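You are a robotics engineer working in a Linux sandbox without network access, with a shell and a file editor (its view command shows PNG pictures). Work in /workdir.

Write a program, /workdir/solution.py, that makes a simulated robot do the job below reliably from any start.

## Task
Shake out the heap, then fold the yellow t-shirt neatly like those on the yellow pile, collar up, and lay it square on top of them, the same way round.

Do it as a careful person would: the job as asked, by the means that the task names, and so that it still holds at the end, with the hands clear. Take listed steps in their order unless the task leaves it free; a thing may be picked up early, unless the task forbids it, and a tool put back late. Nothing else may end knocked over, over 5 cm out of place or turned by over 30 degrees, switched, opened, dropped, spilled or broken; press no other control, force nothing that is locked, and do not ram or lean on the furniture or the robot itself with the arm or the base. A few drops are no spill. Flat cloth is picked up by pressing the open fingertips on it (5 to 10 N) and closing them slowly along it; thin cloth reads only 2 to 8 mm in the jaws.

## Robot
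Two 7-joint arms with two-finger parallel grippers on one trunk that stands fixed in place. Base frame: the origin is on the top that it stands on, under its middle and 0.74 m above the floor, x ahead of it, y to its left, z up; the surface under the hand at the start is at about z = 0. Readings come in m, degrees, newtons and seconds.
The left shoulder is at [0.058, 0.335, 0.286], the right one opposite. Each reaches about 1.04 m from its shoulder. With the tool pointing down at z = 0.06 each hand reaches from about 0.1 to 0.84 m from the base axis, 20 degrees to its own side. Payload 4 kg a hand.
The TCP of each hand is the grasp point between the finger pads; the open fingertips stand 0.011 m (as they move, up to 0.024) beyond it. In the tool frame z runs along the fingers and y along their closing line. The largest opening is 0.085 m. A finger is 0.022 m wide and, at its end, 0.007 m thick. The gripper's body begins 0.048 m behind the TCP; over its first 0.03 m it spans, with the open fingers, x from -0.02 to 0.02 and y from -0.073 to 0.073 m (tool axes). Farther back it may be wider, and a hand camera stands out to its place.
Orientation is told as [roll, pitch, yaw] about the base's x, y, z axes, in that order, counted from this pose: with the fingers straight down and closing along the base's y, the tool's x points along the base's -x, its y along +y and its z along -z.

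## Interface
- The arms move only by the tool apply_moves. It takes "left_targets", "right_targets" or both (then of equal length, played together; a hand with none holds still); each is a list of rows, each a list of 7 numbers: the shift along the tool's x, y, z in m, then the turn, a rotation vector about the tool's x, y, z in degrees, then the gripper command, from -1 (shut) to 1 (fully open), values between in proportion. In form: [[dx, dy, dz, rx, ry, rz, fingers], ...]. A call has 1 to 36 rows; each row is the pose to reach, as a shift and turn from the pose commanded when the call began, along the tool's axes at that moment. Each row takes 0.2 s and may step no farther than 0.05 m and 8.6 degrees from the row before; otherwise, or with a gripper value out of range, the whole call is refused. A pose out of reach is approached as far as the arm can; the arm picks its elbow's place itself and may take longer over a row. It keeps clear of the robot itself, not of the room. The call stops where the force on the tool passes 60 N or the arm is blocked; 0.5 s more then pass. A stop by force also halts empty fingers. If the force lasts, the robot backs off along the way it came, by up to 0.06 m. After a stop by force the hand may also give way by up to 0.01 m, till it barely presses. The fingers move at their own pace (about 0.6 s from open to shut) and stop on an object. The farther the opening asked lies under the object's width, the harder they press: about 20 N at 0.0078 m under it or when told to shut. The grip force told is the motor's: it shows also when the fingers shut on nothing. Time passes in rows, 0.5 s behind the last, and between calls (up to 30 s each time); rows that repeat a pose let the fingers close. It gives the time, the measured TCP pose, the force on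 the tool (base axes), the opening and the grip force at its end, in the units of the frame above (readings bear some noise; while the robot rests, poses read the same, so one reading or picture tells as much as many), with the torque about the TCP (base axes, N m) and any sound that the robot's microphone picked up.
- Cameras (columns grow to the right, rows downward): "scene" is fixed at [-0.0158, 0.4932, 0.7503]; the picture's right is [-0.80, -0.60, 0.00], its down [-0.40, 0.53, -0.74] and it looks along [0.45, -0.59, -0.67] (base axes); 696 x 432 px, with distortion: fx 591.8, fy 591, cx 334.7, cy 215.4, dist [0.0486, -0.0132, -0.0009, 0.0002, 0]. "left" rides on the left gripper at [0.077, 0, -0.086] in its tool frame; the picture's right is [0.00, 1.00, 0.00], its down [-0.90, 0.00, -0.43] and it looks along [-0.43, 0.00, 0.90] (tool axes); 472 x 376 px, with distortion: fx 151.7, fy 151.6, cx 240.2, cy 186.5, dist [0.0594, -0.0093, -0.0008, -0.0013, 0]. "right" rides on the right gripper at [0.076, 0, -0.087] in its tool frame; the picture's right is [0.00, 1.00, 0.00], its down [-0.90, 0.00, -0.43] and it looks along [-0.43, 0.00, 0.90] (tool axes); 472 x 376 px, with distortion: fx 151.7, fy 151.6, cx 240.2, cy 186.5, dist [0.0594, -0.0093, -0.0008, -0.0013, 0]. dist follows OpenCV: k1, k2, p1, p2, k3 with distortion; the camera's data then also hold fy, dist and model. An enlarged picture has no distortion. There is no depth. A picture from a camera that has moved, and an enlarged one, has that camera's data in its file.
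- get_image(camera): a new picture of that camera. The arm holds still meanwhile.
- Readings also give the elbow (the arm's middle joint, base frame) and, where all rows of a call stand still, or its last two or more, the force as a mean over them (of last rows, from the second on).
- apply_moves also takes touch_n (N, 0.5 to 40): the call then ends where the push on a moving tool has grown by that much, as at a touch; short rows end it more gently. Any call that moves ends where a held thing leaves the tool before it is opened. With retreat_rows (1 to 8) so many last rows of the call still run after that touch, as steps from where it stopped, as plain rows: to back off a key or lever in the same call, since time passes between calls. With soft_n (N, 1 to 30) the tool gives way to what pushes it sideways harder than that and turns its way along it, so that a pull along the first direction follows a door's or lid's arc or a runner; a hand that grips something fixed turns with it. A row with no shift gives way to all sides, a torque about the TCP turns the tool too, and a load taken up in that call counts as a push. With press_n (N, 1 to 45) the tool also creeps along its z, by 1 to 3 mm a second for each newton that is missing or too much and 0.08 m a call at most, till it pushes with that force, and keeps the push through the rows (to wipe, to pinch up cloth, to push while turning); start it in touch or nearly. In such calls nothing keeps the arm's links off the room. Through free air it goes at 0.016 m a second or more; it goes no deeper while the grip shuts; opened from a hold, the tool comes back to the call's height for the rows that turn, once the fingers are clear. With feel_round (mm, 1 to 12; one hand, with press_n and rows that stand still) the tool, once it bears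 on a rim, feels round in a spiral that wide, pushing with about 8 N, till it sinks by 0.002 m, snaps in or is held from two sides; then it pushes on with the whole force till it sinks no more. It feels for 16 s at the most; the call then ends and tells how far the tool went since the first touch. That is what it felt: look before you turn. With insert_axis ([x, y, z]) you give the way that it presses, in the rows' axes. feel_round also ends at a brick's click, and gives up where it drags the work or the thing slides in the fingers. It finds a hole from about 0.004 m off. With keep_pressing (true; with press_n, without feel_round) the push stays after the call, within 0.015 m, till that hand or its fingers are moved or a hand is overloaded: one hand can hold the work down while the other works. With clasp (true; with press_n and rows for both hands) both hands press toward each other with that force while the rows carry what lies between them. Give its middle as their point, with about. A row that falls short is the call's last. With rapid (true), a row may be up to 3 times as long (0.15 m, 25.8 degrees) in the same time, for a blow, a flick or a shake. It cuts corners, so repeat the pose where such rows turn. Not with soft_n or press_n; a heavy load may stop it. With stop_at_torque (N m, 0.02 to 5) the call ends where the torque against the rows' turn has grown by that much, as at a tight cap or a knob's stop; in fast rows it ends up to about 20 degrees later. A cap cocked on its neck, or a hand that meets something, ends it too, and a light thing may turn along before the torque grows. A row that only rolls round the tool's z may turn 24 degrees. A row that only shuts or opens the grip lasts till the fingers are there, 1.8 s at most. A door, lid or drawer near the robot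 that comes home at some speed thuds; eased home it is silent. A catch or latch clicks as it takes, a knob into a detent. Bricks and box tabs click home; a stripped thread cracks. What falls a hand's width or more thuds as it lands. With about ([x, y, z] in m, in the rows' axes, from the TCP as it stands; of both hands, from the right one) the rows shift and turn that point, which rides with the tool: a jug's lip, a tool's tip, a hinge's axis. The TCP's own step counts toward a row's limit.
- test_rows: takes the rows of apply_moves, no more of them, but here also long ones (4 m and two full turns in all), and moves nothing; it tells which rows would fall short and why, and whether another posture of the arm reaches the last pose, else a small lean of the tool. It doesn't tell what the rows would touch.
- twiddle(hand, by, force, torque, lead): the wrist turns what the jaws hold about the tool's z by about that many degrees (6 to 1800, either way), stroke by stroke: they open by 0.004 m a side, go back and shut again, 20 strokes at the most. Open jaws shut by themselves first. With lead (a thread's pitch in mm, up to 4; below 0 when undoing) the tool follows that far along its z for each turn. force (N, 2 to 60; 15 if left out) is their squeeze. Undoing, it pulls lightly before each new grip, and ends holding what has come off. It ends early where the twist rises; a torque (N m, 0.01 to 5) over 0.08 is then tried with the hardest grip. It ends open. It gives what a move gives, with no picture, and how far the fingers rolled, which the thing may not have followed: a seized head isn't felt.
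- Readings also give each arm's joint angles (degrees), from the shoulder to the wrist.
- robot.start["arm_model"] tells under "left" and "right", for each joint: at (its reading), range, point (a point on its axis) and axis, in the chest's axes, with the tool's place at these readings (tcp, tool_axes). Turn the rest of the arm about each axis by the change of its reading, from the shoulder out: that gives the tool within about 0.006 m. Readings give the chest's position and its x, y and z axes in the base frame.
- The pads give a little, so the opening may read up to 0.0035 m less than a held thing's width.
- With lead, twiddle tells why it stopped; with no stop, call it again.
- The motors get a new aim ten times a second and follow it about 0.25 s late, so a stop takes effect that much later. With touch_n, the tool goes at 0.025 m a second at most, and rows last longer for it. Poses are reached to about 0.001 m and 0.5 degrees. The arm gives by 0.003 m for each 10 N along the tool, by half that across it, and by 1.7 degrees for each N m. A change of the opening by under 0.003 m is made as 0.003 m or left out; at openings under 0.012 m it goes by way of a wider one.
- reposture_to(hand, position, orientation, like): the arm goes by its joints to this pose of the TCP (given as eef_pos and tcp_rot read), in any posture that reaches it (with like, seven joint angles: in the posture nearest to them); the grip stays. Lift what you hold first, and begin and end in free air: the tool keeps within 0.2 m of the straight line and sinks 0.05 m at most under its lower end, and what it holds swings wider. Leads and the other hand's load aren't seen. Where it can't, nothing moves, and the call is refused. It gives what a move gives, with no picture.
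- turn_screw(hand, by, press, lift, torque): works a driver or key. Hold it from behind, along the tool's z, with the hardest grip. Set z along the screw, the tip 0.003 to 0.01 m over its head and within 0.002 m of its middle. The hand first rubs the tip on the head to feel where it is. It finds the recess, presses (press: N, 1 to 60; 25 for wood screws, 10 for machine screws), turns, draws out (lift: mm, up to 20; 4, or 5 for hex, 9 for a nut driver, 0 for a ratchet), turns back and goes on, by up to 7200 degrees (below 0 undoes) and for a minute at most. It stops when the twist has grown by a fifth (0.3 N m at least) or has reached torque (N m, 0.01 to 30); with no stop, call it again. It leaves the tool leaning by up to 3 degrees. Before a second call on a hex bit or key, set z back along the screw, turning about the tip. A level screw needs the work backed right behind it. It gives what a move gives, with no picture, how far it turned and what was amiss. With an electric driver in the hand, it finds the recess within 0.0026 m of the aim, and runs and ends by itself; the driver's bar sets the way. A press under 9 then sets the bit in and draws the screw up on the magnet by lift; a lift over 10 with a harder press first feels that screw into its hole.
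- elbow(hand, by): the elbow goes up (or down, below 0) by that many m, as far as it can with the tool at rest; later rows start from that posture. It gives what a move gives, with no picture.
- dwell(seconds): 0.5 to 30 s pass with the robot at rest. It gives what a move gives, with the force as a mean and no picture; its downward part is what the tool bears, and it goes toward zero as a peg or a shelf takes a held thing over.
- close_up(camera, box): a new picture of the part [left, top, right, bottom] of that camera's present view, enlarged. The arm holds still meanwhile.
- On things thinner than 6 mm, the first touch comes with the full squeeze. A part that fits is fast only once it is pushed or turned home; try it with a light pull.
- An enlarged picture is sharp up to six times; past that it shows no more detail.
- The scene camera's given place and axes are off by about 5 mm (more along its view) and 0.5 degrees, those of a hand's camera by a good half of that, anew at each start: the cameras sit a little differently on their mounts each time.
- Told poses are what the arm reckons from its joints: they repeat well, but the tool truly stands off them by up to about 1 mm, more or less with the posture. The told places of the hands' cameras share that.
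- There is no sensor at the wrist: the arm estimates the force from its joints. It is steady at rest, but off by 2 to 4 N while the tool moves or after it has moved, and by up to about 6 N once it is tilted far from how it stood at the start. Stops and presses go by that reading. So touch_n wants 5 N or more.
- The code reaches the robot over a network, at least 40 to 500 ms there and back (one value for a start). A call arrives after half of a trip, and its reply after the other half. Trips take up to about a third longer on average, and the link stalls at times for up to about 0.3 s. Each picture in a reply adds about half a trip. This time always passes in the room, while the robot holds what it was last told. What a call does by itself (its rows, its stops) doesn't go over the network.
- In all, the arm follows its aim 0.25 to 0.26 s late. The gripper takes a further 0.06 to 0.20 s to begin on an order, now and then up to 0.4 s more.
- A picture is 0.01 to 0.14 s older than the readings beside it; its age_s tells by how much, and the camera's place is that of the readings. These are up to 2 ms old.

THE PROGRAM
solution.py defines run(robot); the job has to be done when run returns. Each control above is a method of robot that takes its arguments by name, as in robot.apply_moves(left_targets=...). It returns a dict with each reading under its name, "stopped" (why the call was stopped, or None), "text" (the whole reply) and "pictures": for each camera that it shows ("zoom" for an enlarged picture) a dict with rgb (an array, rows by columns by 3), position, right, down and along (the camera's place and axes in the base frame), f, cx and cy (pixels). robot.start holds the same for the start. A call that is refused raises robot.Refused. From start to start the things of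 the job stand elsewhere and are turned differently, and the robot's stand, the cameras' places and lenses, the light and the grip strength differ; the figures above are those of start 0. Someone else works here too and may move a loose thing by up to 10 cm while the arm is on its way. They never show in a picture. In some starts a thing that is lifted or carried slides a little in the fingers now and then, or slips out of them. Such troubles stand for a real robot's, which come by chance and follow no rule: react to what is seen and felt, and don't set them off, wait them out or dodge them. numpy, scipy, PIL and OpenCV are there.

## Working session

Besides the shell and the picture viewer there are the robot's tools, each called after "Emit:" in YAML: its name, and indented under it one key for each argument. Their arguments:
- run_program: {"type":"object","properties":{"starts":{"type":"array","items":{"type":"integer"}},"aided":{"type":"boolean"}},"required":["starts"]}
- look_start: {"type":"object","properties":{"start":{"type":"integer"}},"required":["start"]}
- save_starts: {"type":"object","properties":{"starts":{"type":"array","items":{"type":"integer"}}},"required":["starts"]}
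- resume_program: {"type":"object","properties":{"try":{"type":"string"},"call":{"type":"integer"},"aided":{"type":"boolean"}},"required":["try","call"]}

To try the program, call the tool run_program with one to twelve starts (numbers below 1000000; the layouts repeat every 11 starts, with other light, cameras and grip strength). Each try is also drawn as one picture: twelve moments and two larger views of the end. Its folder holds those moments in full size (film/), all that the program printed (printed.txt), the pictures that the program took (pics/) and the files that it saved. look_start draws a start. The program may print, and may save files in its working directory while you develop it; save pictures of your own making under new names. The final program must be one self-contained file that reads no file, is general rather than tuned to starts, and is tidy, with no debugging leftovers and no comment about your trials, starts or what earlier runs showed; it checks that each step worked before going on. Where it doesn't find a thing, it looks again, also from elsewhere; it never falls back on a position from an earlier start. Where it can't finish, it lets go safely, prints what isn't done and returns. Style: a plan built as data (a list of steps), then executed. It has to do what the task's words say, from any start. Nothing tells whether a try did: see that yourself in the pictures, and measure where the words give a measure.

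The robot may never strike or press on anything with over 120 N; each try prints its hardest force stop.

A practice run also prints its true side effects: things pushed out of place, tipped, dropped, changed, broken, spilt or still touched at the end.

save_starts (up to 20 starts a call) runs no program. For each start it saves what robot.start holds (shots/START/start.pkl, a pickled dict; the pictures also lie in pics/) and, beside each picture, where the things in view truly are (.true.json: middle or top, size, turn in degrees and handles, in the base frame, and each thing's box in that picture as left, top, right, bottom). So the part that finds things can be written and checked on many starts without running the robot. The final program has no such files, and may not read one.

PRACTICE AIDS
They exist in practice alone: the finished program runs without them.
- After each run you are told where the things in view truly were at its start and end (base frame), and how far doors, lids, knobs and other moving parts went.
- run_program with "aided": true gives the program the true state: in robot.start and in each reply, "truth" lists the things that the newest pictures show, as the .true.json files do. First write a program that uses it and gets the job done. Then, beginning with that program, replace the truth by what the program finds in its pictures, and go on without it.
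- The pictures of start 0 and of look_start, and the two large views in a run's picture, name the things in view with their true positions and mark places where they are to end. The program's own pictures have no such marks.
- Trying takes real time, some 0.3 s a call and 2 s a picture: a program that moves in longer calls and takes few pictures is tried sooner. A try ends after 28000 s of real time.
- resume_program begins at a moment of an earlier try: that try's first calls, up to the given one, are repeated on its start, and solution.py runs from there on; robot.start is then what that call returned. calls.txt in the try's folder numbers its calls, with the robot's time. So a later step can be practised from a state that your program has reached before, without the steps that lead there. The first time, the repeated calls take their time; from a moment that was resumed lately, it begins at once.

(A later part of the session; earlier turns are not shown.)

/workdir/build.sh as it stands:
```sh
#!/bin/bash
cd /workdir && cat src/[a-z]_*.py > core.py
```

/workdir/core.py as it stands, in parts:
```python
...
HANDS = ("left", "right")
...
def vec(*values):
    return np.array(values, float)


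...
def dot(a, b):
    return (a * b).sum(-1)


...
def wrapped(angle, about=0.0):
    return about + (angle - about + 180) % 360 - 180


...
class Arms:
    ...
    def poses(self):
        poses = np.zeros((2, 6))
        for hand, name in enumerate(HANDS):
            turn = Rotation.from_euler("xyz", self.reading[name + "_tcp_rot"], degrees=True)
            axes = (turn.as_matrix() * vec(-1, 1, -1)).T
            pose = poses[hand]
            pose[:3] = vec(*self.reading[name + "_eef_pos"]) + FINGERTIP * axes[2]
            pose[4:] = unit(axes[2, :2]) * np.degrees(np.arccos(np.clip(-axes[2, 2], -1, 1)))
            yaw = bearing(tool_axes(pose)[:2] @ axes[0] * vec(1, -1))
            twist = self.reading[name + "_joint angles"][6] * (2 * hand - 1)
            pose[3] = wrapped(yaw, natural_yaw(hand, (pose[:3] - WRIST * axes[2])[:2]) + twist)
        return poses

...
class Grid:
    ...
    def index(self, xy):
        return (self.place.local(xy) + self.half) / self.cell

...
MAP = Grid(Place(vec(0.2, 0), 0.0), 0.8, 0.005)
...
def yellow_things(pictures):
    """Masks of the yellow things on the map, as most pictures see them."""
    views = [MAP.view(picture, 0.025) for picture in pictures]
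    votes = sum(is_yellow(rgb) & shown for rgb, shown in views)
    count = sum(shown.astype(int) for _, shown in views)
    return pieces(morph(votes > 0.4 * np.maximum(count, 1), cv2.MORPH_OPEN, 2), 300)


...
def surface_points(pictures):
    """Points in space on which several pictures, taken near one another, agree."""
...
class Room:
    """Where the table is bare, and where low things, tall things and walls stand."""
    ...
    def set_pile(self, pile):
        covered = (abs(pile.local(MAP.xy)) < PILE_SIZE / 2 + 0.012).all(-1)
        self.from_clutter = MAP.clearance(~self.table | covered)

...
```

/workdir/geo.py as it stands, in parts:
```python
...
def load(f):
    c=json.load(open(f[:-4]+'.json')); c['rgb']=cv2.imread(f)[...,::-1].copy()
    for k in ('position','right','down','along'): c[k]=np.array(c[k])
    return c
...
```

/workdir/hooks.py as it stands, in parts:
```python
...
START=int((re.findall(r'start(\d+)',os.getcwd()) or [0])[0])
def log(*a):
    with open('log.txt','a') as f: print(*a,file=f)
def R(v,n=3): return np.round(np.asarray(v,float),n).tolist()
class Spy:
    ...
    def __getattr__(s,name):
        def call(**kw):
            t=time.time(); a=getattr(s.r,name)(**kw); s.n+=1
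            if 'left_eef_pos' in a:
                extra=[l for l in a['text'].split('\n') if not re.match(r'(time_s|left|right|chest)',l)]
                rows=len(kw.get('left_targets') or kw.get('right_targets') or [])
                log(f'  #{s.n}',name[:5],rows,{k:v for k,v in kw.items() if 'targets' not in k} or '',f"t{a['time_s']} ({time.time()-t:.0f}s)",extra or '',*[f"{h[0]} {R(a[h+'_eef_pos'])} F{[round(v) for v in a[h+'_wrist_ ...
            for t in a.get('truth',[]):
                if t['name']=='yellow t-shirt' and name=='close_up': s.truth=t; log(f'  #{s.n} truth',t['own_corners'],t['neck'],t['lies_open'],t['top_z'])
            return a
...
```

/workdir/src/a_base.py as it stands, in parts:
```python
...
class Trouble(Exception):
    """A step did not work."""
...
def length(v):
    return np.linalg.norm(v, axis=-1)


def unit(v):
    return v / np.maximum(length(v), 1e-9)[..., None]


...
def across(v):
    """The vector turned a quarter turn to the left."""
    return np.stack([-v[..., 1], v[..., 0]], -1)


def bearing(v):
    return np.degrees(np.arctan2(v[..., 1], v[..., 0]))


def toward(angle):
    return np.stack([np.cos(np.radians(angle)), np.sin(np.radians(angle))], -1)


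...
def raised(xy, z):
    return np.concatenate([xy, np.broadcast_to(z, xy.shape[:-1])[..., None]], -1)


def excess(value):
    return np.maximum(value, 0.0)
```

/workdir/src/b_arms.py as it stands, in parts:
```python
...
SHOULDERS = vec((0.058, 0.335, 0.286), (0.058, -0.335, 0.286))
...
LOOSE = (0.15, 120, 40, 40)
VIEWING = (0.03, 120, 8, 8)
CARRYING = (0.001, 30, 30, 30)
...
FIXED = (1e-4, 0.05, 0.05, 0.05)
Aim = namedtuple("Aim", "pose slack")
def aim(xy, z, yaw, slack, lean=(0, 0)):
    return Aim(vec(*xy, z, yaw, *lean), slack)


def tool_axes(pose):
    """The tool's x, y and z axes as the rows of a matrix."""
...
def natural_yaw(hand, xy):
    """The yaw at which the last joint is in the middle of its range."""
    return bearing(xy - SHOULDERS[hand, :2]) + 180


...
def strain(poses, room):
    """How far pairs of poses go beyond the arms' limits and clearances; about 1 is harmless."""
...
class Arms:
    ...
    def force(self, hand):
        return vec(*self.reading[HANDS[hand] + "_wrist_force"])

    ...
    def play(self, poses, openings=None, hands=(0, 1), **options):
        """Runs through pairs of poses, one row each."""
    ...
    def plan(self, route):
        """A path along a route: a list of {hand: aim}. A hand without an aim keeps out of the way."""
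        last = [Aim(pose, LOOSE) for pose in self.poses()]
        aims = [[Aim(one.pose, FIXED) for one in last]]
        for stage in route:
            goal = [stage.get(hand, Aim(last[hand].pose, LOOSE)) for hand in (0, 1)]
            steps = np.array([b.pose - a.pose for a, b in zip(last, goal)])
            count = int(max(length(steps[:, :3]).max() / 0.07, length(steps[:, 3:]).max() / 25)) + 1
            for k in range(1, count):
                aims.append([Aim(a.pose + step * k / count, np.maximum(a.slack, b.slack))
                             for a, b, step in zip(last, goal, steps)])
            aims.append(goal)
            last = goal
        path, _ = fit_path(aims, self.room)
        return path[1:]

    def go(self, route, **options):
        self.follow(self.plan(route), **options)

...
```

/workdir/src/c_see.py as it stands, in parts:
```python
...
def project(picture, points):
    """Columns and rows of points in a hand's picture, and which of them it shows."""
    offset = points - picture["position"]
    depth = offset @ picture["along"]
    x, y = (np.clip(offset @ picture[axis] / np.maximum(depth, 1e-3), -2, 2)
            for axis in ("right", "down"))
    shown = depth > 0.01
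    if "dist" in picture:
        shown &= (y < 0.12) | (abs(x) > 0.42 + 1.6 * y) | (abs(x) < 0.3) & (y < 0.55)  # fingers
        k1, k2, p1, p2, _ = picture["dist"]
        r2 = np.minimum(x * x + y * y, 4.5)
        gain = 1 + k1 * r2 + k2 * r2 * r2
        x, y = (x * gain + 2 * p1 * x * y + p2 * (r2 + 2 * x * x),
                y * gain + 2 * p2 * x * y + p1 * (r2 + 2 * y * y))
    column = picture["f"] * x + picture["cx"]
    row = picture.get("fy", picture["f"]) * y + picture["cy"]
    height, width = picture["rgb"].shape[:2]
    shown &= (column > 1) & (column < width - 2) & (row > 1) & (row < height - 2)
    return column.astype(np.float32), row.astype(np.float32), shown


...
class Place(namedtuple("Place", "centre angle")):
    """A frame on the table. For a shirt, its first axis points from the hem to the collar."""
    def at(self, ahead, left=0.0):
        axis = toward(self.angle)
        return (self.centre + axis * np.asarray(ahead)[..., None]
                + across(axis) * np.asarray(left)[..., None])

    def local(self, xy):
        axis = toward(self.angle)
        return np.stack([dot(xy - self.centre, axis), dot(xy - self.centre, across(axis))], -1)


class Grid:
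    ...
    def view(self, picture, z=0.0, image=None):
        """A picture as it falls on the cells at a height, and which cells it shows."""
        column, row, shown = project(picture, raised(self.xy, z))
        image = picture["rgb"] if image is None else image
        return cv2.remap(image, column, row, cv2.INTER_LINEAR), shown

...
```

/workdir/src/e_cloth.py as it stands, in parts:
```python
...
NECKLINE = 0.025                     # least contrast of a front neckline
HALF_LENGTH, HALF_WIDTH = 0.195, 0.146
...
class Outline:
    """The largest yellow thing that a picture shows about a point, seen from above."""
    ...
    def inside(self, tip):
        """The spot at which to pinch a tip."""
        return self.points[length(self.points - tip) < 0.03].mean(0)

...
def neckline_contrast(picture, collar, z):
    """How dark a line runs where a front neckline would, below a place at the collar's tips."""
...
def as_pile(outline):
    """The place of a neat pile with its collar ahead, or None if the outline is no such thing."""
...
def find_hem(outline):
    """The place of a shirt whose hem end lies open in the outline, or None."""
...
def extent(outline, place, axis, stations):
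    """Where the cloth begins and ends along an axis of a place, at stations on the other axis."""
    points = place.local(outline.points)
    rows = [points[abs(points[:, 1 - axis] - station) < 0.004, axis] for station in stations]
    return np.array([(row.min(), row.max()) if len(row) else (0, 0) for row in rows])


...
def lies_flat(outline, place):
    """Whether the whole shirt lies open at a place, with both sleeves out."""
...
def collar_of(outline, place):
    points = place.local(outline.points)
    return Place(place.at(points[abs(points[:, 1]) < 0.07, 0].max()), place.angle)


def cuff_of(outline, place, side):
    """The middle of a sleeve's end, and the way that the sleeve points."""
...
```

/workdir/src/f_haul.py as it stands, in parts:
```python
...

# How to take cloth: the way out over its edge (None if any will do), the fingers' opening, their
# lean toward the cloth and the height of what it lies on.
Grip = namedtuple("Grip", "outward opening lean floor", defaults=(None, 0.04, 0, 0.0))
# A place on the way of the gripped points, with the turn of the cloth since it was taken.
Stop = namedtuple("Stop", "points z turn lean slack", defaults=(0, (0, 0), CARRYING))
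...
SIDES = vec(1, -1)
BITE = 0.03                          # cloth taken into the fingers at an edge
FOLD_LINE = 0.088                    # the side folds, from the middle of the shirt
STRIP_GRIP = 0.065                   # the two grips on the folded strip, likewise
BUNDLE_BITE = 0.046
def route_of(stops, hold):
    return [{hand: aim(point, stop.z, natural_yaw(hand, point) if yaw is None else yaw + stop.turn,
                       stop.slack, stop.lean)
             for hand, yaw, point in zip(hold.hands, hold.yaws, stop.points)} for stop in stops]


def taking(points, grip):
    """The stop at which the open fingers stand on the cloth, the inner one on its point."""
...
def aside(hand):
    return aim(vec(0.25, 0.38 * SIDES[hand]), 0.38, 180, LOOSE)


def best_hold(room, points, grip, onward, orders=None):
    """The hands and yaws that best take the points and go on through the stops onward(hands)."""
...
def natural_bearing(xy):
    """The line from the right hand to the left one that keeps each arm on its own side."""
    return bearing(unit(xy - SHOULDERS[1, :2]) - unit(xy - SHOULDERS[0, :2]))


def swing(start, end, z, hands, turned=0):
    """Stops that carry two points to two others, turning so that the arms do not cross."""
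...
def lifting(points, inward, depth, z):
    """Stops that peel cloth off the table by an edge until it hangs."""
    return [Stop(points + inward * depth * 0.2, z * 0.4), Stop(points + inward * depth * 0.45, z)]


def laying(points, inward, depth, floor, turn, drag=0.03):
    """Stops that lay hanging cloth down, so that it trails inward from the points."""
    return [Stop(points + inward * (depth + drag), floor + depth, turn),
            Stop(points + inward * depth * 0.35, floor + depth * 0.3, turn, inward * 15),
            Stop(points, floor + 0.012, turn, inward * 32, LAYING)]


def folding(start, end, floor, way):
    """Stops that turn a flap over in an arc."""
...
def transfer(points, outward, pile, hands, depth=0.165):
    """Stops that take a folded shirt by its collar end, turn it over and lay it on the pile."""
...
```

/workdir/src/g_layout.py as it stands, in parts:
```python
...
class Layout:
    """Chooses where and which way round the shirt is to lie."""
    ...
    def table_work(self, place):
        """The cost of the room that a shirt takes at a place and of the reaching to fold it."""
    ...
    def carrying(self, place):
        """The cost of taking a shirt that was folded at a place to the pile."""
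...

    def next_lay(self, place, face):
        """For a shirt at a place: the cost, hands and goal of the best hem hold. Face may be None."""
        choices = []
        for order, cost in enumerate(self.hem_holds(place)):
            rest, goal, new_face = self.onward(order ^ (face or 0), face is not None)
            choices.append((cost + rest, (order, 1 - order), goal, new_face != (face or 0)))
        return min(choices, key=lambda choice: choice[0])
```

```bash
cd /workdir; cat runs/005_start8/solution.py; cat runs/004_start0/solution.py; cat tools.py show.py geo.py
```

```text
import sys; sys.path.insert(0,'/workdir')
from dev import *
def run(robot):
    r=Rig(robot)
    t=[t for t in robot.start['truth'] if t['name']=='yellow t-shirt'][0]
    c=V(*t['centre']); Y=-0.07
    var=START//11
    r.move(left=(V(0.35,0.3,0.35),rpy(0,0,0),1),right=[(V(c[0],c[1],0.16),rpy(0,0,0),0.3)])
    r.move(right=(V(c[0],c[1],0.06 if var else 0.07),None,0.3))
    r.move(right=(None,None,-1),hold=3)
    r.move(right=[(V(c[0],c[1],0.3),None,-1),(V(0.5,Y,0.45),rpy(0,-20,0),-1)])
    r.shake(['right'],V(0,0,-0.08))
    r.look('left'); r.look('scene')
    def tip(h):
        r.move(**{h:(V(0.52,Y+(0.2 if h=='left' else -0.15),0.3),rpy(-20 if h=='left' else 20,20,0),1)})
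        P=cloth_points(r.look(h),0.3,0.72,-0.27,0.14)
        r.look('scene')
        e=P[np.argmax(P[:,0])]
        near=P[np.linalg.norm(P-e,axis=1)<0.035].mean(0)
        log('tip',e,near)
        return near
    # lay the tail
    r.move(right=[(V(0.55,Y,0.33),rpy(0,-20,0),-1),(V(0.25,Y,0.06),rpy(0,0,0),-1)])
    p=tip('left')
    r.pinch({'left':(p,0)},opening=0.05 if var else 0.035)
    r.move(right=[(None,None,1),(V(0.25,-0.25,0.3),None,1)],hold=0)
    r.move(left=[(V(*p,0.3),rpy(0,-20,0),-1),(V(0.45,Y,0.7),rpy(0,-60,0),-1)])
    r.shake(['left'],V(0,0,-0.08))
    r.look('right'); r.look('scene')
    r.move(left=[(V(0.58,Y,0.58),rpy(0,-60,0),-1),(V(0.22,Y+0.1,0.2),rpy(0,0,0),-1)])
    p=tip('right')
    r.pinch({'right':(p,0)},opening=0.05 if var else 0.035)
    r.move(right=[(V(*p,0.2),rpy(0,0,0),-1),(V(0.45,Y-0.17,0.45),rpy(0,0,0),-1)],left=[(V(0.25,Y+0.12,0.3),None,-1),(V(0.45,Y+0.17,0.45),rpy(0,0,0),-1)])
    r.look('left');r.look('scene')
    for k in range(10):
        a,b=r.pose('left')[0],r.pose('right')[0]
        r.move(left=(a+V(0,0.012,0),None,-1),right=(b-V(0,0.012,0),None,-1),hold=2)
        f=r.last['right_wrist_force'][1]-r.last['left_wrist_force'][1]
        log('span',a[1]-b[1]+0.024,f)
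        if f>10: break
    r.shake(['left','right'],V(0,0,-0.06),2)
    r.look('left');r.look('scene')
    a,b=r.pose('left')[0],r.pose('right')[0]
    w=(a[1]-b[1])/2-0.01
    r.move(left=[(V(0.3,0.0+w,0.36),None,-1),(V(0.56,0.0+w,0.04),None,-1)],right=[(V(0.3,0.0-w,0.36),None,-1),(V(0.56,0.0-w,0.04),None,-1)])
    r.move(left=(None,None,0),right=(None,None,0),hold=2)
    r.move(left=[(V(0.56,w,0.2),None,1),(V(0.45,0.3,0.4),rpy(0,25,0),1)],right=[(V(0.56,-w,0.2),None,1),(V(0.5,0,0.4),rpy(0,25,0),1)])
    r.look('right',[110,70,370,270])
import time, pickle
import numpy as np, cv2
from scipy.spatial.transform import Rotation as Rot, Slerp
R0=np.diag([-1.,1.,-1.])
def rpy(r,p,y): return Rot.from_euler('xyz',[r,p,y],degrees=True).as_matrix()@R0
class Rig:
    def __init__(s,robot):
        s.robot=robot; s.last=robot.start
        s.grip={'left':1.,'right':1.}
    def pose(s,h): return np.array(s.last[h+'_eef_pos']), rpy(*s.last[h+'_tcp_rot'])
    def move(s,step=0.045,turn=8,hold=0,**kw):
        goals={h:kw.pop(h) for h in ('left','right') if h in kw}
        n=1
        for h,(p,R,g) in goals.items():
            p0,Ra=s.pose(h)
            n=max(n,int(np.ceil(np.linalg.norm(np.array(p)-p0)/step)),int(np.ceil(np.degrees(Rot.from_matrix(Ra.T@R).magnitude())/turn)))
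        args={}
        for h,(p,R,g) in goals.items():
            p0,Ra=s.pose(h); d=Ra.T@(np.array(p)-p0); rv=np.degrees(Rot.from_matrix(Ra.T@R).as_rotvec())
            rows=[[*(d*k/n),*(rv*k/n),g] for k in range(1,n+1)]
            rows+= [rows[-1]]*hold
            args[h+'_targets']=[[float(v) for v in r] for r in rows]
        t=time.time()
        s.last=s.robot.apply_moves(**args,**kw)
        print('move',n,'rows real',round(time.time()-t,1),'t',s.last['time_s'],s.last['stopped'],list(s.last.get('pictures',{})),[(s.last[h+'_eef_pos'],s.last[h+'_wrist_force'],s.last[h+'_gripper_width']) for h in goals])
        return s.last

def run(robot):
    r=Rig(robot)
    print('T0',time.time())
    r.move(left=([0.35,0.3,0.42],rpy(0,20,0),1),right=([0.35,-0.2,0.42],rpy(0,20,0),1))
    for c in ('left','right','scene'): robot.get_image(camera=c)
    r.move(left=([0.2,0.35,0.42],rpy(0,25,0),1),right=([0.2,-0.15,0.42],rpy(0,35,0),1))
    for c in ('left','right'): robot.get_image(camera=c)
    r.move(left=([0.4,0.35,0.42],rpy(0,-10,0),1),right=([0.35,-0.1,0.42],rpy(0,-10,0),1))
    for c in ('left','right'): robot.get_image(camera=c)
    r.move(left=([0.3,0.3,0.42],rpy(0,70,0),1),right=([0.3,-0.1,0.42],rpy(0,70,0),1))
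    for c in ('left','right'): robot.get_image(camera=c)
    print('T1',time.time())
import sys, cv2, numpy as np, glob
def montage(files,out,cols=3,scale=1.0,label=True):
    ims=[cv2.imread(f) if isinstance(f,str) else f for f in files]
    ims=[cv2.resize(i,None,fx=scale,fy=scale,interpolation=cv2.INTER_AREA if scale<1 else cv2.INTER_CUBIC) for i in ims]
    H=max(i.shape[0] for i in ims); W=max(i.shape[1] for i in ims)
    rows=(len(ims)+cols-1)//cols
    g=np.zeros((rows*H,min(cols,len(ims))*W,3),np.uint8)
    for k,i in enumerate(ims):
        y,x=k//cols*H,k%cols*W
        g[y:y+i.shape[0],x:x+i.shape[1]]=i
        if label and isinstance(files[k],str):
            p=files[k].split('/'); t=p[-1][:-4]
            if label=='run': t=[q for q in p if 'start' in q][0]+' '+t
            cv2.putText(g,t,(x+3,y+13),0,0.45,(0,0,0),3); cv2.putText(g,t,(x+3,y+13),0,0.45,(255,255,255),1)
    cv2.imwrite(out,g)
if __name__=='__main__':
    out,cols,scale=sys.argv[1],int(sys.argv[2]),float(sys.argv[3])
    fs=sys.argv[4:]
    montage(fs,out,cols,scale,'run' if len({f.split('/')[1] for f in fs})>1 and fs[0].startswith('runs') else True)
import sys, cv2, numpy as np
from geo import *
def grid(c,x0,x1,y0,y1,res,z=0.003,step=0.05):
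    im,ok,u,v=ortho(c,x0,x1,y0,y1,res,z); im=im[...,::-1].copy()
    for x in np.arange(np.ceil(x0/step)*step,x1,step):
        r=int((x1-x)/res); im[r,::6]=(255,0,0); cv2.putText(im,f'{x:.2f}',(1,r),0,0.35,(0,0,255),1)
    for y in np.arange(np.ceil(y0/step)*step,y1,step):
        r=int((y1-y)/res); im[::6,min(r,im.shape[1]-1)]=(255,0,0); cv2.putText(im,f'{y:.2f}',(r-12,10),0,0.35,(0,0,255),1)
    return im
if __name__=='__main__':
    b=list(map(float,sys.argv[1:7]))
    from tools import montage
    montage([grid(load(f),*b) for f in sys.argv[7:]],'tmp/m.png',3)
import json, cv2, numpy as np
def load(f):
    c=json.load(open(f[:-4]+'.json')); c['rgb']=cv2.imread(f)[...,::-1].copy()
    for k in ('position','right','down','along'): c[k]=np.array(c[k])
    return c
def project(c,P):
    d=P-c['position']; z=d@c['along']; zz=np.maximum(z,1e-3)
    x=d@c['right']/zz; y=d@c['down']/zz
    r2=x*x+y*y
    if 'dist' in c:
        k1,k2,p1,p2,_=c['dist']; r2c=np.minimum(r2,4.5); k=1+k1*r2c+k2*r2c*r2c
        x,y=x*k+2*p1*x*y+p2*(r2+2*x*x), y*k+p1*(r2+2*y*y)+2*p2*x*y
    u=c['f']*x+c['cx']; v=c.get('fy',c['f'])*y+c['cy']
    bad=(z<0.01)|(r2>4.5)
    return np.where(bad,-99,u),np.where(bad,-99,v)
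def ortho(c,x0,x1,y0,y1,res,z=0.):
    xs=np.arange(x1,x0,-res); ys=np.arange(y1,y0,-res)
    X,Y=np.meshgrid(xs,ys,indexing='ij')
    u,v=project(c,np.stack([X,Y,np.full_like(X,z)],-1))
    im=cv2.remap(c['rgb'],u.astype('f4'),v.astype('f4'),cv2.INTER_LINEAR)
    H,W=c['rgb'].shape[:2]
    return im,(u>=0)&(u<W-1)&(v>=0)&(v<H-1),u,v
```

```bash
cd /workdir; cat runs/016_start22/pics/$(ls runs/016_start22/pics | grep zoom.json | head -1); echo; cat runs/016_start22/pics/$(ls runs/016_start22/pics | grep left.json | tail -1); echo; tail -4 runs/016_start22/log.txt | cut -c1-300
python3 - <<'E'
import re
p='/workdir/src/c_see.py'; s=open(p).read()
s=s.replace('''    shown = depth > 0.01
    if "dist" in picture:
        shown &= (y < 0.12) | (abs(x) > 0.42 + 1.6 * y) | (abs(x) < 0.3) & (y < 0.55)  # fingers
''','''    past_fingers = (y < 0.12) | (abs(x) > 0.42 + 1.6 * y) | (abs(x) < 0.3) & (y < 0.55)
    shown = (depth > 0.01) & past_fingers
    if "dist" in picture:
''')
open(p,'w').write(s)
p='/workdir/src/b_arms.py'; s=open(p).read()
s=s.replace('''        last = [Aim(pose, LOOSE) for pose in self.poses()]
        aims = [[Aim(one.pose, FIXED) for one in last]]
''','''        last = [Aim(pose, FIXED) for pose in self.poses()]
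        aims = [last]
''')
open(p,'w').write(s)
p='/workdir/src/f_haul.py'; s=open(p).read()
s=s.replace('''# How to take cloth: the way out over its edge (None if any will do), the fingers' opening, their
# lean toward the cloth and the height of what it lies on.
Grip = namedtuple("Grip", "outward opening lean floor", defaults=(None, 0.04, 0, 0.0))''','''# How to take cloth: the way out over its edge (None if any will do), the fingers' opening, their
# lean toward the cloth, the height of what it lies on, and how still the inner finger stays.
Grip = namedtuple("Grip", "outward opening lean floor still", defaults=(None, 0.04, 0, 0.0, 0.6))''')
open(p,'w').write(s)
E
cat > src/h_handle.py <<'E'

# ---------------------------------------------------------------- moving cloth, by hand

class Handler(Arms):
    """Looks at cloth, takes it, stretches and shakes it and lets it go."""

    THINNEST = 0.0012                # the least opening that tells of cloth in the fingers

    def travel(self, goals, opening=None, clear=0.13):
        """Rises, crosses over and comes down at {hand: aim}. A hand without an aim stands aside."""
        route = [{}, {}, {}, {}]
        for hand, now in enumerate(self.poses()):
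            goal = goals.get(hand) or aside(hand)
            up, over = (vec(*pose[:2], max(pose[2], clear), *pose[3:]) for pose in (now, goal.pose))
            aims = (Aim(up, CARRYING), Aim((up + over) / 2, LOOSE),
                    Aim(over, np.maximum(goal.slack, CARRYING)), goal)
            for stage, one in zip(route, aims):
                stage[hand] = one
        self.go(route, opening=opening)

    def viewpoint(self, target, distance):
        """The hand and pose from which a camera looks best at a point on the table."""
        now, choices = self.poses(), []
        for hand, tilt, turn in itertools.product((0, 1), (0, -12, 12, 24, 36), range(-90, 91, 30)):
            lean = unit(target - SHOULDERS[hand, :2]) * tilt
            pose = vec(0, 0, 0, natural_yaw(hand, target) + turn, *lean)
            axes = tool_axes(pose)
            pose[:3] = raised(target, 0) - axes[2] * (distance - 0.11) - axes[0] * 0.05
            pair = np.array([pose if other == hand else aside(other).pose for other in (0, 1)])
            cost = ((strain(pair, self.room) ** 2).sum() + (tilt / 15) ** 2
                    + abs(pose[3] - now[hand, 3]) / 150)
            choices.append((cost, hand, pose))
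        return min(choices, key=lambda choice: choice[0])[1:]

    def close_up(self, hand, target, radius):
        picture = self.picture(hand)
        ring = raised(target + toward(np.arange(0, 360, 30)) * radius, 0.02)
        column, row, _ = project(picture, ring)
        height, width = picture["rgb"].shape[:2]
        box = np.clip((column.min(), row.min(), column.max(), row.max()), 0, (width, height) * 2)
        reply = self.robot.close_up(camera=HANDS[hand], box=box.astype(int).tolist())
        return reply["pictures"]["zoom"]

    def look(self, target, radius, z, pile=None):
        """The outline of the yellow thing about a point; looks again until it is all in view."""
        for _ in range(3):
            hand, pose = self.viewpoint(target, min(0.56, 0.2 + 1.35 * radius))
            self.travel({hand: Aim(pose, VIEWING)})
            outline = Outline(self.close_up(hand, target, radius), target, z, radius + 0.1, pile)
            if outline.whole:
                break
            target, radius = outline.centre, radius + 0.04
        return outline

    def openings(self, hands, opening):
        return np.where(np.isin((0, 1), hands), opening, self.opening)

    def check_hold(self, hands):
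        if min(self.width(hand) for hand in hands) < self.THINNEST:
            raise Trouble("a hand holds no cloth")

    def take(self, points, grip, hold, press=7):
        """Presses the open fingers on the cloth and shuts them. Gives the gripped points."""
        self.travel(route_of([taking(points, grip)], hold)[0], self.openings(hold.hands, grip.opening))
        inward = vec(0, 0) if grip.outward is None else -grip.outward
        shift = vec(*inward * grip.still, -np.sin(np.radians(grip.lean)), 0, 0, 0) * grip.opening / 2
        shares = [0] * (4 if press else 0) + [0.2, 0.4, 0.6, 0.8, 1, 1, 1]
        start = self.poses()
        self.play([start + shift * share for share in shares],
                  [self.openings(hold.hands, grip.opening * (1 - share)) for share in shares],
                  hold.hands, **({"press_n": press} if press else {}))
        self.check_hold(hold.hands)
        return self.gripped(hold)

    def gripped(self, hold):
        return self.poses()[list(hold.hands), :2]

    def carry(self, stops, hold, **options):
        self.go(route_of(stops, hold), **options)
        self.check_hold(hold.hands)

    def stretch(self, longest, step):
        """Draws the hands apart until the cloth between them is taut. Gives the span."""
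        line = unit(np.subtract(*self.poses()[:, :3]))
        slack = (self.force(1) - self.force(0)) @ line
        while True:
            poses = self.poses()
            span = length(np.subtract(*poses[:, :3]))
            if span > longest - step / 2 or (self.force(1) - self.force(0)) @ line - slack > 4.5:
                return span
            poses[:, :3] += SIDES[:, None] * line * step / 2
            self.play([poses] * 2)
            if length(np.subtract(*self.poses()[:, :3])) < span + step / 4:
                return span

    def shake(self, hands, stroke, times):
        start = self.poses()
        self.play([start + vec(*stroke, 0, 0, 0) * share for share in [1, 0] * times + [0]],
                  hands=hands, rapid=True)
        self.check_hold(hands)

    def let_go(self, hands, opening=0.03):
        """Opens with the lower finger at rest, and draws the fingers out along their length."""
        start = self.poses()
        _, closing, forward = np.moveaxis(tool_axes(start), 1, 0)
        upper = closing * np.clip(closing[:, 2:] * 5, -1, 1) * opening / 2
        rows = []
        for share, back, up in ((0.5, 0, 0), (1, 0, 0), (1, 0, 0), (1, 0, 0), (1, 0.015, 0),
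                                (1, 0.035, 0.005), (1, 0.04, 0.04), (1, 0.04, 0.08)):
            rows.append(start.copy())
            rows[-1][:, :3] += upper * share - forward * back + vec(0, 0, up)
        self.play(rows, self.openings(hands, opening), hands)

E
cat > src/i_job.py <<'E'

# ---------------------------------------------------------------- the job

# Where the hands look round from: x, distance from the middle, turn and forward lean.
STATIONS = ((0.3, 0.24, 120, 0), (0.3, 0.24, 50, 0), (0.3, 0.26, 0, 26), (0.3, 0.17, 0, 26),
            (0.23, 0.215, 0, 26))


def uncrossed(points, hands):
    """Two points in the order in which the hands reach them without crossing."""
    straight = dot(points[0] - points[1], toward(natural_bearing(points.mean(0)))) > 0
    return points if straight == (hands[0] == 0) else points[::-1]


class Job:
    def __init__(self, robot):
        self.arms = Handler(robot)
        self.pile = self.layout = None
        self.centre = None           # where the shirt is thought to be
        self.left_at = None          # the points at which it was last let go
        self.shirt = None            # its place, once it lies flat

    def survey(self):
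        arms = self.arms
        start, pictures = arms.poses(), []
        arms.go([{hand: aim(pose[:2], max(pose[2], 0.34), pose[3], CARRYING)
                  for hand, pose in enumerate(start)}])
        for x, y, turn, lean in STATIONS:
            arms.go([{hand: aim(vec(x, y * SIDES[hand]), 0.43, 180 + np.sign(start[hand, 3] - 180) * turn,
                                (0.01, 10, 8, 8), (lean, 0)) for hand in (0, 1)}])
            pictures += [arms.picture(hand) for hand in (0, 1)]
        things = yellow_things(pictures)
        points = np.concatenate([surface_points(pictures[4 + hand::2]) for hand in (0, 1)])
        arms.room = Room(pictures, points, np.any(things, 0))
        for thing in things[:2]:
            outline = arms.look(MAP.xy[thing].mean(0), 0.17, 0.03)
            pile = as_pile(outline)
            if pile:
                self.pile = pile
            else:
                self.centre = outline.centre
        if self.pile is None or self.centre is None:
            raise Trouble("the pile and the heap were not both found")
        arms.room.set_pile(self.pile)
        self.layout = Layout(arms.room, self.pile)

    def look(self, radius=0.29, z=0.005):
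        outline = self.arms.look(self.centre, radius, z, self.pile)
        self.centre = outline.centre
        return outline

    def hang_and_trail(self, point, depth, grip=Grip(), press=7):
        """Lifts the shirt by one point, shakes it and lays it out as a strip."""
        arms, zone, points = self.arms, self.layout.zone, point[None]
        choices = []
        for side in SIDES:
            end, inward = zone.at(0.08, vec(side * 0.21)), across(toward(zone.angle)) * -side
            stops = [Stop(points, 0.2), Stop(points, depth), Stop(zone.at(0.04, vec(0)), depth)]
            stops += laying(end, inward, depth - 0.07, 0.0, 0)
            choices.append((best_hold(arms.room, points, grip, lambda hands: stops[1:]), stops))
        hold, stops = min(choices, key=lambda choice: choice[0].cost)
        arms.take(points, grip, hold, press)
        arms.carry(stops[:3], hold)
        arms.shake(hold.hands, (0, 0, -0.08), 3)
        self.lay(stops[3:], hold, zone.at(0.08))

    def lay(self, stops, hold, centre):
        self.arms.carry(stops, hold)
        self.centre, self.left_at = centre, self.arms.gripped(hold)
        self.arms.let_go(hold.hands)

    def hang_and_spread(self, points, grip, goal, ahead, depth, spans, orders=None, flip=False):
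        """Lifts the shirt by two points, stretches and shakes it and lays it down.

        The held edge ends at a distance ahead in the goal's frame, with the rest toward its centre.
        """
        arms, inward = self.arms, toward(goal.angle) * -np.sign(ahead)
        shortest, longest, step = spans
        z = depth + 0.04

        def line(where, span, hands):
            ends = goal.at(where, SIDES * span / 2)
            return (ends[::-1] if flip else ends) if orders else uncrossed(ends, hands)

        def rising(start, hands):
            middle = start.mean(0)
            stops = lifting(start, unit(self.centre - middle), min(depth, 2 * length(self.centre - middle)), z)
            span = max(min(length(start[0] - start[1]) - 0.01, longest - 2 * step), shortest)
            return stops + swing(stops[-1].points, line(0, span, hands), z, hands)

        def onward(hands):
            stops = rising(points, hands)
            lay = laying(line(ahead, longest, hands), inward, depth, 0.0, stops[-1].turn)
            return [stops[1], lay[0], lay[-1]]

        hold = best_hold(arms.room, points, grip, onward, orders)
        stops = rising(arms.take(points, grip, hold), hold.hands)
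        arms.carry(stops, hold)
        span = arms.stretch(longest, step)
        arms.shake(hold.hands, (*-inward * 0.07, -0.03), 2)
        self.lay(laying(line(ahead, span - step / 2, hold.hands), inward, depth, 0.0, stops[-1].turn),
                 hold, goal.centre)

    def shake_out(self):
        for floor in (0.033, 0.02, 0.008):
            try:
                self.hang_and_trail(self.centre, 0.45, Grip(opening=0.055, floor=floor), press=0)
                return
            except Trouble:
                self.arms.let_go((0, 1))
                self.look(0.2, 0.03)
        raise Trouble("the heap was not caught")

    def by_hem(self, outline, place, face):
        _, hands, goal, flip = self.layout.next_lay(place, face)
        stations = vec(1, -1) * (HALF_WIDTH - 0.022)
        points = place.at(extent(outline, place, 0, stations)[:, 0] + 0.026, stations + SIDES * 0.006)
        self.hang_and_spread(points, Grip(-toward(place.angle), 0.036), goal, 0.012 - HALF_LENGTH,
                             0.39, (0.2, 0.275, 0.008), [hands], flip)
        return goal

    def by_tips(self, outline, tips):
        points = vec(*(outline.inside(tip) for tip in tips))
        self.hang_and_spread(points, Grip(), self.layout.zone, 0.13, 0.34, (0.17, 0.45, 0.02))

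    def spread(self):
        """Works the shirt open until it lies flat and face down where it can be folded."""
        goal, tries = None, 0
        for _ in range(9):
            outline = self.look()
            place = find_hem(outline)
            if place:
                face = None
                if lies_flat(outline, place):
                    face = int(neckline_contrast(outline.picture, collar_of(outline, place), 0.004) > NECKLINE)
                    if face == 0 and goal and self.layout.suits(place):
                        self.shirt, self.outline = place, outline
                        return
                goal = self.by_hem(outline, place, face)
                continue
            goal = None
            if tries % 5 == 0:
                far = outline.edge[length(outline.edge - self.left_at.mean(0)).argmax()]
                self.hang_and_trail(outline.inside(far), 0.5)
            else:
                self.by_tips(outline, next_tips(outline, self.left_at))
            tries += 1
        raise Trouble("the shirt did not come open")

    def fold(self, points, grip, ends, floor):
        """Turns a flap over; ends(points) tells where the gripped points go."""
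        arms = self.arms
        hold = best_hold(arms.room, points, grip,
                         lambda hands: folding(points, ends(points), floor, -grip.outward)[2::3])
        start = arms.take(points, grip, hold)
        arms.carry(folding(start, ends(start), floor, -grip.outward), hold, speed=0.6, rest=1)
        arms.let_go(hold.hands)

    def fold_side(self, side):
        shirt, outline = self.shirt, self.outline
        outward = across(toward(shirt.angle)) * side
        cuff, _ = cuff_of(outline, shirt, side)
        points = vec(shirt.at(0.018 - HALF_LENGTH, side * HALF_WIDTH), cuff) - outward * BITE

        def ends(start):
            return start - 2 * outward * ((start - shirt.centre) @ outward - FOLD_LINE)[:, None]
        self.fold(points, Grip(outward, 0.036), ends, 0.008)
        self.look(0.25)

    def fold_in_half(self):
        shirt = self.shirt
        outward = -toward(shirt.angle)
        points = shirt.at(BITE - HALF_LENGTH, SIDES * STRIP_GRIP)

        def ends(start):
            return start - 2 * outward * ((start - shirt.centre) @ outward + 0.012)[:, None]
        self.fold(points, Grip(outward, 0.04), ends, 0.016)
        self.centre = shirt.at(0.1)

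    def lay_on_pile(self):
        arms, shirt = self.arms, self.shirt
        outline = self.look(0.17, 0.012)
        middle = np.median(extent(outline, shirt, 1, np.linspace(0.03, 0.14, 7)).mean(1))
        stations = middle + SIDES * STRIP_GRIP
        points = shirt.at(extent(outline, shirt, 0, stations)[:, 1].mean() - BUNDLE_BITE, stations)
        grip = Grip(toward(shirt.angle), 0.054, 18, still=0.25)

        def onward(hands):
            carry, lay = transfer(points, grip.outward, self.pile, hands)
            return [carry[1], lay[0], lay[-1]]
        hold = best_hold(arms.room, points, grip, onward)
        carry, lay = transfer(arms.take(points, grip, hold), grip.outward, self.pile, hold.hands)
        arms.carry(carry + lay[:1], hold, rest=3)
        arms.carry(lay[1:], hold, speed=0.55)
        arms.let_go(hold.hands, 0.04)
        arms.look(self.pile.centre, 0.17, 0.06)


Step = namedtuple("Step", "name action arguments", defaults=((),))
PLAN = [
    Step("find the pile and the heap", Job.survey),
    Step("shake out the heap", Job.shake_out),
    Step("spread the shirt face down", Job.spread),
    Step("fold in one side", Job.fold_side, (1,)),
    Step("fold in the other side", Job.fold_side, (-1,)),
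    Step("fold the hem up to the collar", Job.fold_in_half),
    Step("lay the shirt on the pile", Job.lay_on_pile),
]


def run(robot):
    job = Job(robot)
    for step in PLAN:
        try:
            step.action(job, *step.arguments)
        except (Trouble, robot.Refused) as trouble:
            job.arms.let_go((0, 1))
            print(f"Not done: {step.name} ({trouble}).")
            return
E
cat >> src/e_cloth.py <<'E'


def next_tips(outline, left_at):
    """Two tips by which to lift a shirt that was last laid down by one or two of its tips."""
    def farthest(score):
        return outline.edge[np.argmax(score)]

    if len(left_at) == 1:
        far = farthest(length(outline.edge - left_at[0]))
        return far, farthest(length(outline.edge - far))
    line = Place(left_at.mean(0), bearing(left_at[0] - left_at[1]))
    along, depth = line.local(outline.edge).T
    depth = depth * np.sign(line.local(outline.centre)[1])
    corners = [farthest(depth + side * 0.55 * along) for side in (1, -1)]
    depths = abs(line.local(vec(*corners))[:, 1])
    if length(corners[0] - corners[1]) > 0.17 and depths.min() > 0.24:
        return corners
    far = farthest(depth)
    return far, farthest(length(outline.edge - far) - 2 * excess(depth - 0.05))
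E
python3 - <<'E'
p='/workdir/src/g_layout.py'; s=open(p).read()
s=s.replace('''    def next_lay(self''','''    def suits(self, place):
        """Whether a shirt that lies face down at a place may as well be folded there."""
        here = self.table_work(place).item() + self.carrying(place)
        return here < 1.3 * self.next_lay(place, 0)[0] + 2 * self.EXTRA_TURN

    def next_lay(self''')
open(p,'w').write(s)
E
./build.sh; python3 -c "import core"
```

```text
{"position": [0.2771, 0.1396, 0.42], "right": [-0.6641, -0.7477, -0.0032], "down": [-0.6748, 0.5974, 0.4332], "along": [-0.322, 0.2898, -0.9013], "f": 300.9, "cx": 237.8, "cy": 347.4, "age_s": 0.025}
{"position": [0.2771, 0.1395, 0.4199], "right": [-0.6647, -0.7472, -0.0029], "down": [-0.674, 0.5978, 0.4338], "along": [-0.3224, 0.2903, -0.901], "f": 151.7, "cx": 240.2, "cy": 186.5, "fy": 151.6, "dist": [0.0594, -0.0093, -0.0008, -0.0013, 0], "model": "radial", "age_s": 0.033}
thing [0.257, 0.158] 1228 0.0 0 [0.22, 0.19, 0.31, 138.24, 0.0, -0.0]
  #17 apply 7  t18.2 (1s)  l [0.22,0.191,0.333] F[-1,0,0] w0.0853 J[5,-15,-26,112,-6,81,13] e0.69 | r [0.3,-0.313,0.434] F[1,0,-1] w0.0853 J[-60,-14,-44,90,-10,100,15] e0.69 |
thing [0.28, -0.242] 941 0.0 1 [0.23, -0.26, 0.31, 202.66, 0.0, 0.0]
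  #20 apply 6  t21.3 (2s)  l [0.299,0.314,0.434] F[0,0,0] w0.0853 J[-10,-10,-10,92,-2,98,0] e0.70 | r [0.234,-0.261,0.334] F[0,-1,0] w0.0853 J[-48,-26,-38,114,-16,87,36] e0.66 |
```

```bash
cd /workdir; cat >> hooks.py <<'E'
import functools
from core import *
STATE={'n':0,'outline':None,'marks':[],'label':''}
def draw():
    o=STATE['outline']
    if o is None: return
    g=o.grid; rgb,_=g.view(o.picture,STATE.get('z',0.005)); im=rgb[...,::-1].copy()
    px=lambda xy:tuple(int(round(v)) for v in g.index(np.asarray(xy)[:2])[::-1])
    for xy,col in STATE['marks']: cv2.circle(im,px(xy),3,col,1)
    c=np.round(g.index(o.centre)).astype(int); h=min(150,int(g.half/g.cell)); im=cv2.copyMakeBorder(im,h,h,h,h,0)[c[0]:c[0]+2*h,c[1]:c[1]+2*h]
    im=cv2.resize(np.ascontiguousarray(im[::-1,::-1]),(300,300),interpolation=cv2.INTER_CUBIC)
    t=f"{START}.{STATE['n']} {STATE['label']}"; cv2.putText(im,t,(2,14),0,0.5,(0,0,0),3); cv2.putText(im,t,(2,14),0,0.5,(255,255,255),1)
    cv2.imwrite(f"v{STATE['n']:02d}.png",im)
def fmt(v):
    if isinstance(v,Place): return f'P({R(v.centre)},{v.angle:.0f})'
    if isinstance(v,np.ndarray): return str(R(v))
    if isinstance(v,(tuple,list)): return '('+','.join(map(fmt,v))+')'
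    if isinstance(v,float): return f'{v:.3f}'
    if isinstance(v,Outline): return f'O({R(v.centre)},{v.area:.4f},{v.whole})'
    return str(v)[:40]
def trace(owner,name,before=None,after=None,quiet=False):
    f=getattr(owner,name)
    @functools.wraps(f)
    def g(*a,**k):
        if before: before(*a,**k)
        if not quiet and isinstance(owner,type): log('>',name,*[fmt(v) for v in a[1:]],k or '')
        try: r=f(*a,**k)
        except Exception as e:
            if not getattr(e,'told',0): log('!',name,repr(e)); e.told=1; STATE['label']+=' !'+str(e)[:14]; draw()
            raise
        if after: after(r,*a,**k)
        if not quiet and r is not None: log('<',name,fmt(r))
        return r
    setattr(owner,name,g)
def install():
    def looked(o,arms,target,radius,z,*a,**k):
        STATE.update(n=STATE['n']+1,outline=o,marks=[],label='',z=z); t=getattr(arms.robot,'truth',None)
        if t: STATE['marks']=[(p,(0,0,255)) for p in t['own_corners'][:2]]+[(p,(0,200,0)) for p in t['own_corners'][2:]]+[(t['neck'],(255,255,255))]
        draw(); pickle.dump((o.picture,target,radius,z,t),open(f"o{STATE['n']:02d}.pkl",'wb'))
    def taking(arms,points,*a,**k): STATE['marks']+=[(p,(255,0,0)) for p in points]; draw()
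    def label(name):
        def f(*a,**k): STATE['label']+=' '+name; draw()
        return f
    def planned(path,arms,route):
        s=strain(path,arms.room); worst=s.max()
        if worst>1.5:
            k,i=np.unravel_index(s.argmax(),s.shape); names=np.repeat('far near bend+ bend- twist tw apart apart trunk floor clutter tall wall'.split()[:10],[2,2,2,2,2,2,17,17,30,26]).tolist()+(['clutter']*15+['tall']*15+['wall']*15)*2
            log('  strain',round(worst,1),names[i],i,'at',k,'of',len(path),R(path[k],2))
    trace(Handler,'look',after=looked); trace(Handler,'take',before=taking); trace(Handler,'stretch'); trace(Arms,'plan',after=planned,quiet=True)
    for n in ('check_hold',): trace(Handler,n,quiet=True)
    trace(Arms,'follow',quiet=True)
    for n,l in (('by_hem','hem'),('by_tips','tips'),('hang_and_trail','one')): trace(Job,n,before=label(l))
    for n in ('find_hem','lies_flat','as_pile','cuff_of'): trace(core,n)
    trace(core,'neckline_contrast'); trace(Layout,'suits'); trace(Layout,'next_lay')
E
cat > fake.py <<'E'
"""offline kinematic stand-in: checks code paths and strain"""
import sys,os,pickle; sys.path.insert(0,'/workdir')
os.makedirs('/workdir/tmp/fake',exist_ok=True); os.chdir('/workdir/tmp/fake')
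import core,hooks
from core import *
from hooks import log,R
class Fake:
    class Refused(Exception): pass
    def __init__(s):
        s.t=0; s.yaw=[180.,180.]; s.axes=[tool_axes(vec(0,0,0,180,0,0))]*2; s.tcp=[vec(.3,.24,.43),vec(.3,-.24,.43)]; s.w=[.085,.085]; s.start=s.read(); s.poly=None
    def read(s):
        r={'stopped':None,'text':'','time_s':round(s.t,1)}
        for h,n in enumerate(HANDS):
            A=s.axes[h]; r[n+'_eef_pos']=s.tcp[h].tolist(); r[n+'_tcp_rot']=Rotation.from_matrix(A.T*vec(-1,1,-1)).as_euler('xyz',degrees=True).tolist()
            r[n+'_gripper_width']=max(s.w[h],.004); r[n+'_wrist_force']=[0,0,0]; r[n+'_elbow']=[0,0,0]
            r[n+'_joint angles']=[0]*6+[(s.yaw[h]-natural_yaw(h,(s.tcp[h]-.31*A[2])[:2]))*(2*h-1)]
        return r
    def apply_moves(s,rapid=False,**kw):
        for h,n in enumerate(HANDS):
            rows=kw.get(n+'_targets')
            if not rows: continue
            rows=np.array(rows); A=s.axes[h]; k=3 if rapid else 1; assert len(rows)<=36
            rot=Rotation.from_rotvec(np.r_[[[0,0,0]],rows[:,3:6]],degrees=True); st=np.degrees((rot[:-1].inv()*rot[1:]).magnitude()).max(); sh=length(np.diff(np.r_[[[0,0,0]],rows[:,:3]],axis=0)).max()
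            if st>8.6*k or sh>.05*k: raise s.Refused(f'step {st:.1f} {sh:.3f}')
            s.tcp[h]=s.tcp[h]+rows[-1,:3]@A; s.axes[h]=rot[-1].as_matrix().T@A; s.w[h]=(rows[-1,6]+1)*.0425
            z=s.axes[h][2]; p=np.zeros(6); p[4:]=unit(z[:2])*np.degrees(np.arccos(np.clip(-z[2],-1,1))); s.yaw[h]=wrapped(bearing(tool_axes(p)[:2]@s.axes[h][0]*vec(1,-1)),s.yaw[h]); N=len(rows)
        s.t+=.2*N+.8; return s.read()
    def cam(s,h):
        A=s.axes[h]; return dict(position=s.tcp[h]+vec(.077,0,-.086)@A,right=A[1],down=unit(vec(-.9,0,-.43))@A,along=unit(vec(-.43,0,.9))@A,f=151.7,cx=240,cy=186,rgb=np.full((376,472,3),90,'u1'))
    def get_image(s,camera): return {'pictures':{camera:s.cam(HANDS.index(camera))}}
    def close_up(s,camera,box):
        c=s.cam(HANDS.index(camera)); k=min(472/(box[2]-box[0]),376/(box[3]-box[1])); c.update(f=c['f']*k,cx=236+(c['cx']-(box[0]+box[2])/2)*k,cy=188+(c['cy']-(box[1]+box[3])/2)*k)
        for poly in s.poly:
            u,v,_=project(c,raised(poly,0.005)); cv2.fillPoly(c['rgb'],[np.c_[u,v].round().astype('i4')],(200,150,30))
        return {'pictures':{'zoom':c}}
def shirt(p):
    half=[(-0.195,0.146),(0.035,0.146),(0.02,0.19),(0.105,0.235),(0.155,0.122),(0.195,0.05)]
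    return np.array([p.at(a,b) for a,b in half]+[p.at(a,-b) for a,b in half[::-1]])
def rect(p,a0,a1,b): return np.array([p.at(a0,b),p.at(a1,b),p.at(a1,-b),p.at(a0,-b)])
if __name__=='__main__':
    hooks.install(); rooms=pickle.load(open('/workdir/tmp/rooms.pkl','rb'))
    for k in map(int,sys.argv[1:]):
        if os.path.exists('log.txt'): os.remove('log.txt')
        room,pile,heap=rooms[k]; f=Fake(); job=Job(hooks.Spy(f)); job.arms.room=room; job.pile=Place(*pile); job.centre=heap; job.layout=L=Layout(room,job.pile); z=L.zone
        f.poly=[rect(Place(heap,0),-.07,.07,.07)]; job.shake_out(); n=[0]
        def setp(p): f.poly=[p]
        setp(rect(z,.03,.13,.2)); lay=job.lay
        def lay2(stops,hold,centre):
            lay(stops,hold,centre); n[0]+=1
            if n[0]==2: setp(np.array([z.at(.13,.22),z.at(.13,-.22),z.at(-.14,.05)]))
            if n[0]==3: setp(shirt(Place(z.at(-.02),z.angle)))
            if n[0]>3: p=job.left_at; setp(shirt(Place(centre,bearing(centre-p.mean(0)))))
        job.lay=lay2; job.spread(); job.fold_side(1); job.fold_side(-1); job.fold_in_half(); setp(rect(job.shirt,0,.19,.09)); job.lay_on_pile()
        print('layout',k,'t',round(f.t),'lays',n[0]); os.system("grep -E '^> (by|hang|fold|take)|strain|^!' log.txt | cut -c1-150 | grep -B1 -E 'strain|^!' | grep -v '^--'")
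E
time python3 fake.py 0 7
```

```text
Traceback (most recent call last):
  File "/workdir/fake.py", line 53, in <module>
    job.lay=lay2; job.spread(); job.fold_side(1); job.fold_side(-1); job.fold_in_half(); setp(rect(job.shirt,0,.19,.09)); job.lay_on_pile()
                                ~~~~~~~~~~~~~^^^
  File "/workdir/core.py", line 1140, in fold_side
    self.fold(points, Grip(outward, 0.036), ends, 0.008)
    ~~~~~~~~~^^^^^^^^^^^^^^^^^^^^^^^^^^^^^^^^^^^^^^^^^^^
  File "/workdir/core.py", line 1126, in fold
    hold = best_hold(arms.room, points, grip,
  File "/workdir/core.py", line 705, in best_hold
    route = route_of(stops, Hold(0, hands, yaws))
  File "/workdir/core.py", line 677, in route_of
    return [{hand: aim(point, stop.z, natural_yaw(hand, point) if yaw is None else yaw + stop.turn,
                   ~~~^^^^^^^^^^^^^^^^^^^^^^^^^^^^^^^^^^^^^^^^^^^^^^^^^^^^^^^^^^^^^^^^^^^^^^^^^^^^^
  File "/workdir/core.py", line 105, in aim
    return Aim(vec(*xy, z, yaw, *lean), slack)
               ~~~^^^^^^^^^^^^^^^^^^^^
  File "/workdir/core.py", line 28, in vec
    return np.array(values, float)
           ~~~~~~~~^^^^^^^^^^^^^^^
ValueError: setting an array element with a sequence. The requested array has an inhomogeneous shape after 1 dimensions. The detected shape was (6,) + inhomogeneous part.

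real	0m14.205s
user	0m15.519s
sys	0m0.199s
```

```bash
cd /workdir; python3 - <<'E'
p='/workdir/src/f_haul.py'; s=open(p).read()
s=s.replace('''    return [{hand: aim(point, stop.z, natural_yaw(hand, point) if yaw is None else yaw + stop.turn,
                       stop.slack, stop.lean)
             for hand, yaw, point in zip(hold.hands, hold.yaws, stop.points)} for stop in stops]
''','''    """The hands' aims at the stops; a hand whose yaw is None turns as suits its arm."""
    return [{hand: aim(xy, z, natural_yaw(hand, xy) if yaw is None else yaw + stop.turn,
                       stop.slack, stop.lean)
             for hand, yaw, xy, z in zip(hold.hands, hold.yaws, stop.points, stop.z * vec(1, 1))}
            for stop in stops]
''')
open(p,'w').write(s)
E
./build.sh; (python3 fake.py 0 7 5 3; ) 2>&1 | tail -70
```

```text
Traceback (most recent call last):
  File "/workdir/fake.py", line 53, in <module>
    job.lay=lay2; job.spread(); job.fold_side(1); job.fold_side(-1); job.fold_in_half(); setp(rect(job.shirt,0,.19,.09)); job.lay_on_pile()
                                                                                                                          ~~~~~~~~~~~~~~~^^
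  File "/workdir/core.py", line 1171, in lay_on_pile
    arms.look(self.pile.centre, 0.17, 0.06)
    ~~~~~~~~~^^^^^^^^^^^^^^^^^^^^^^^^^^^^^^
  File "/workdir/hooks.py", line 47, in g
    try: r=f(*a,**k)
           ~^^^^^^^^
  File "/workdir/core.py", line 911, in look
    outline = Outline(self.close_up(hand, target, radius), target, z, radius + 0.1, pile)
  File "/workdir/core.py", line 518, in __init__
    raise Trouble("no yellow cloth is in view")
core.Trouble: no yellow cloth is in view
```

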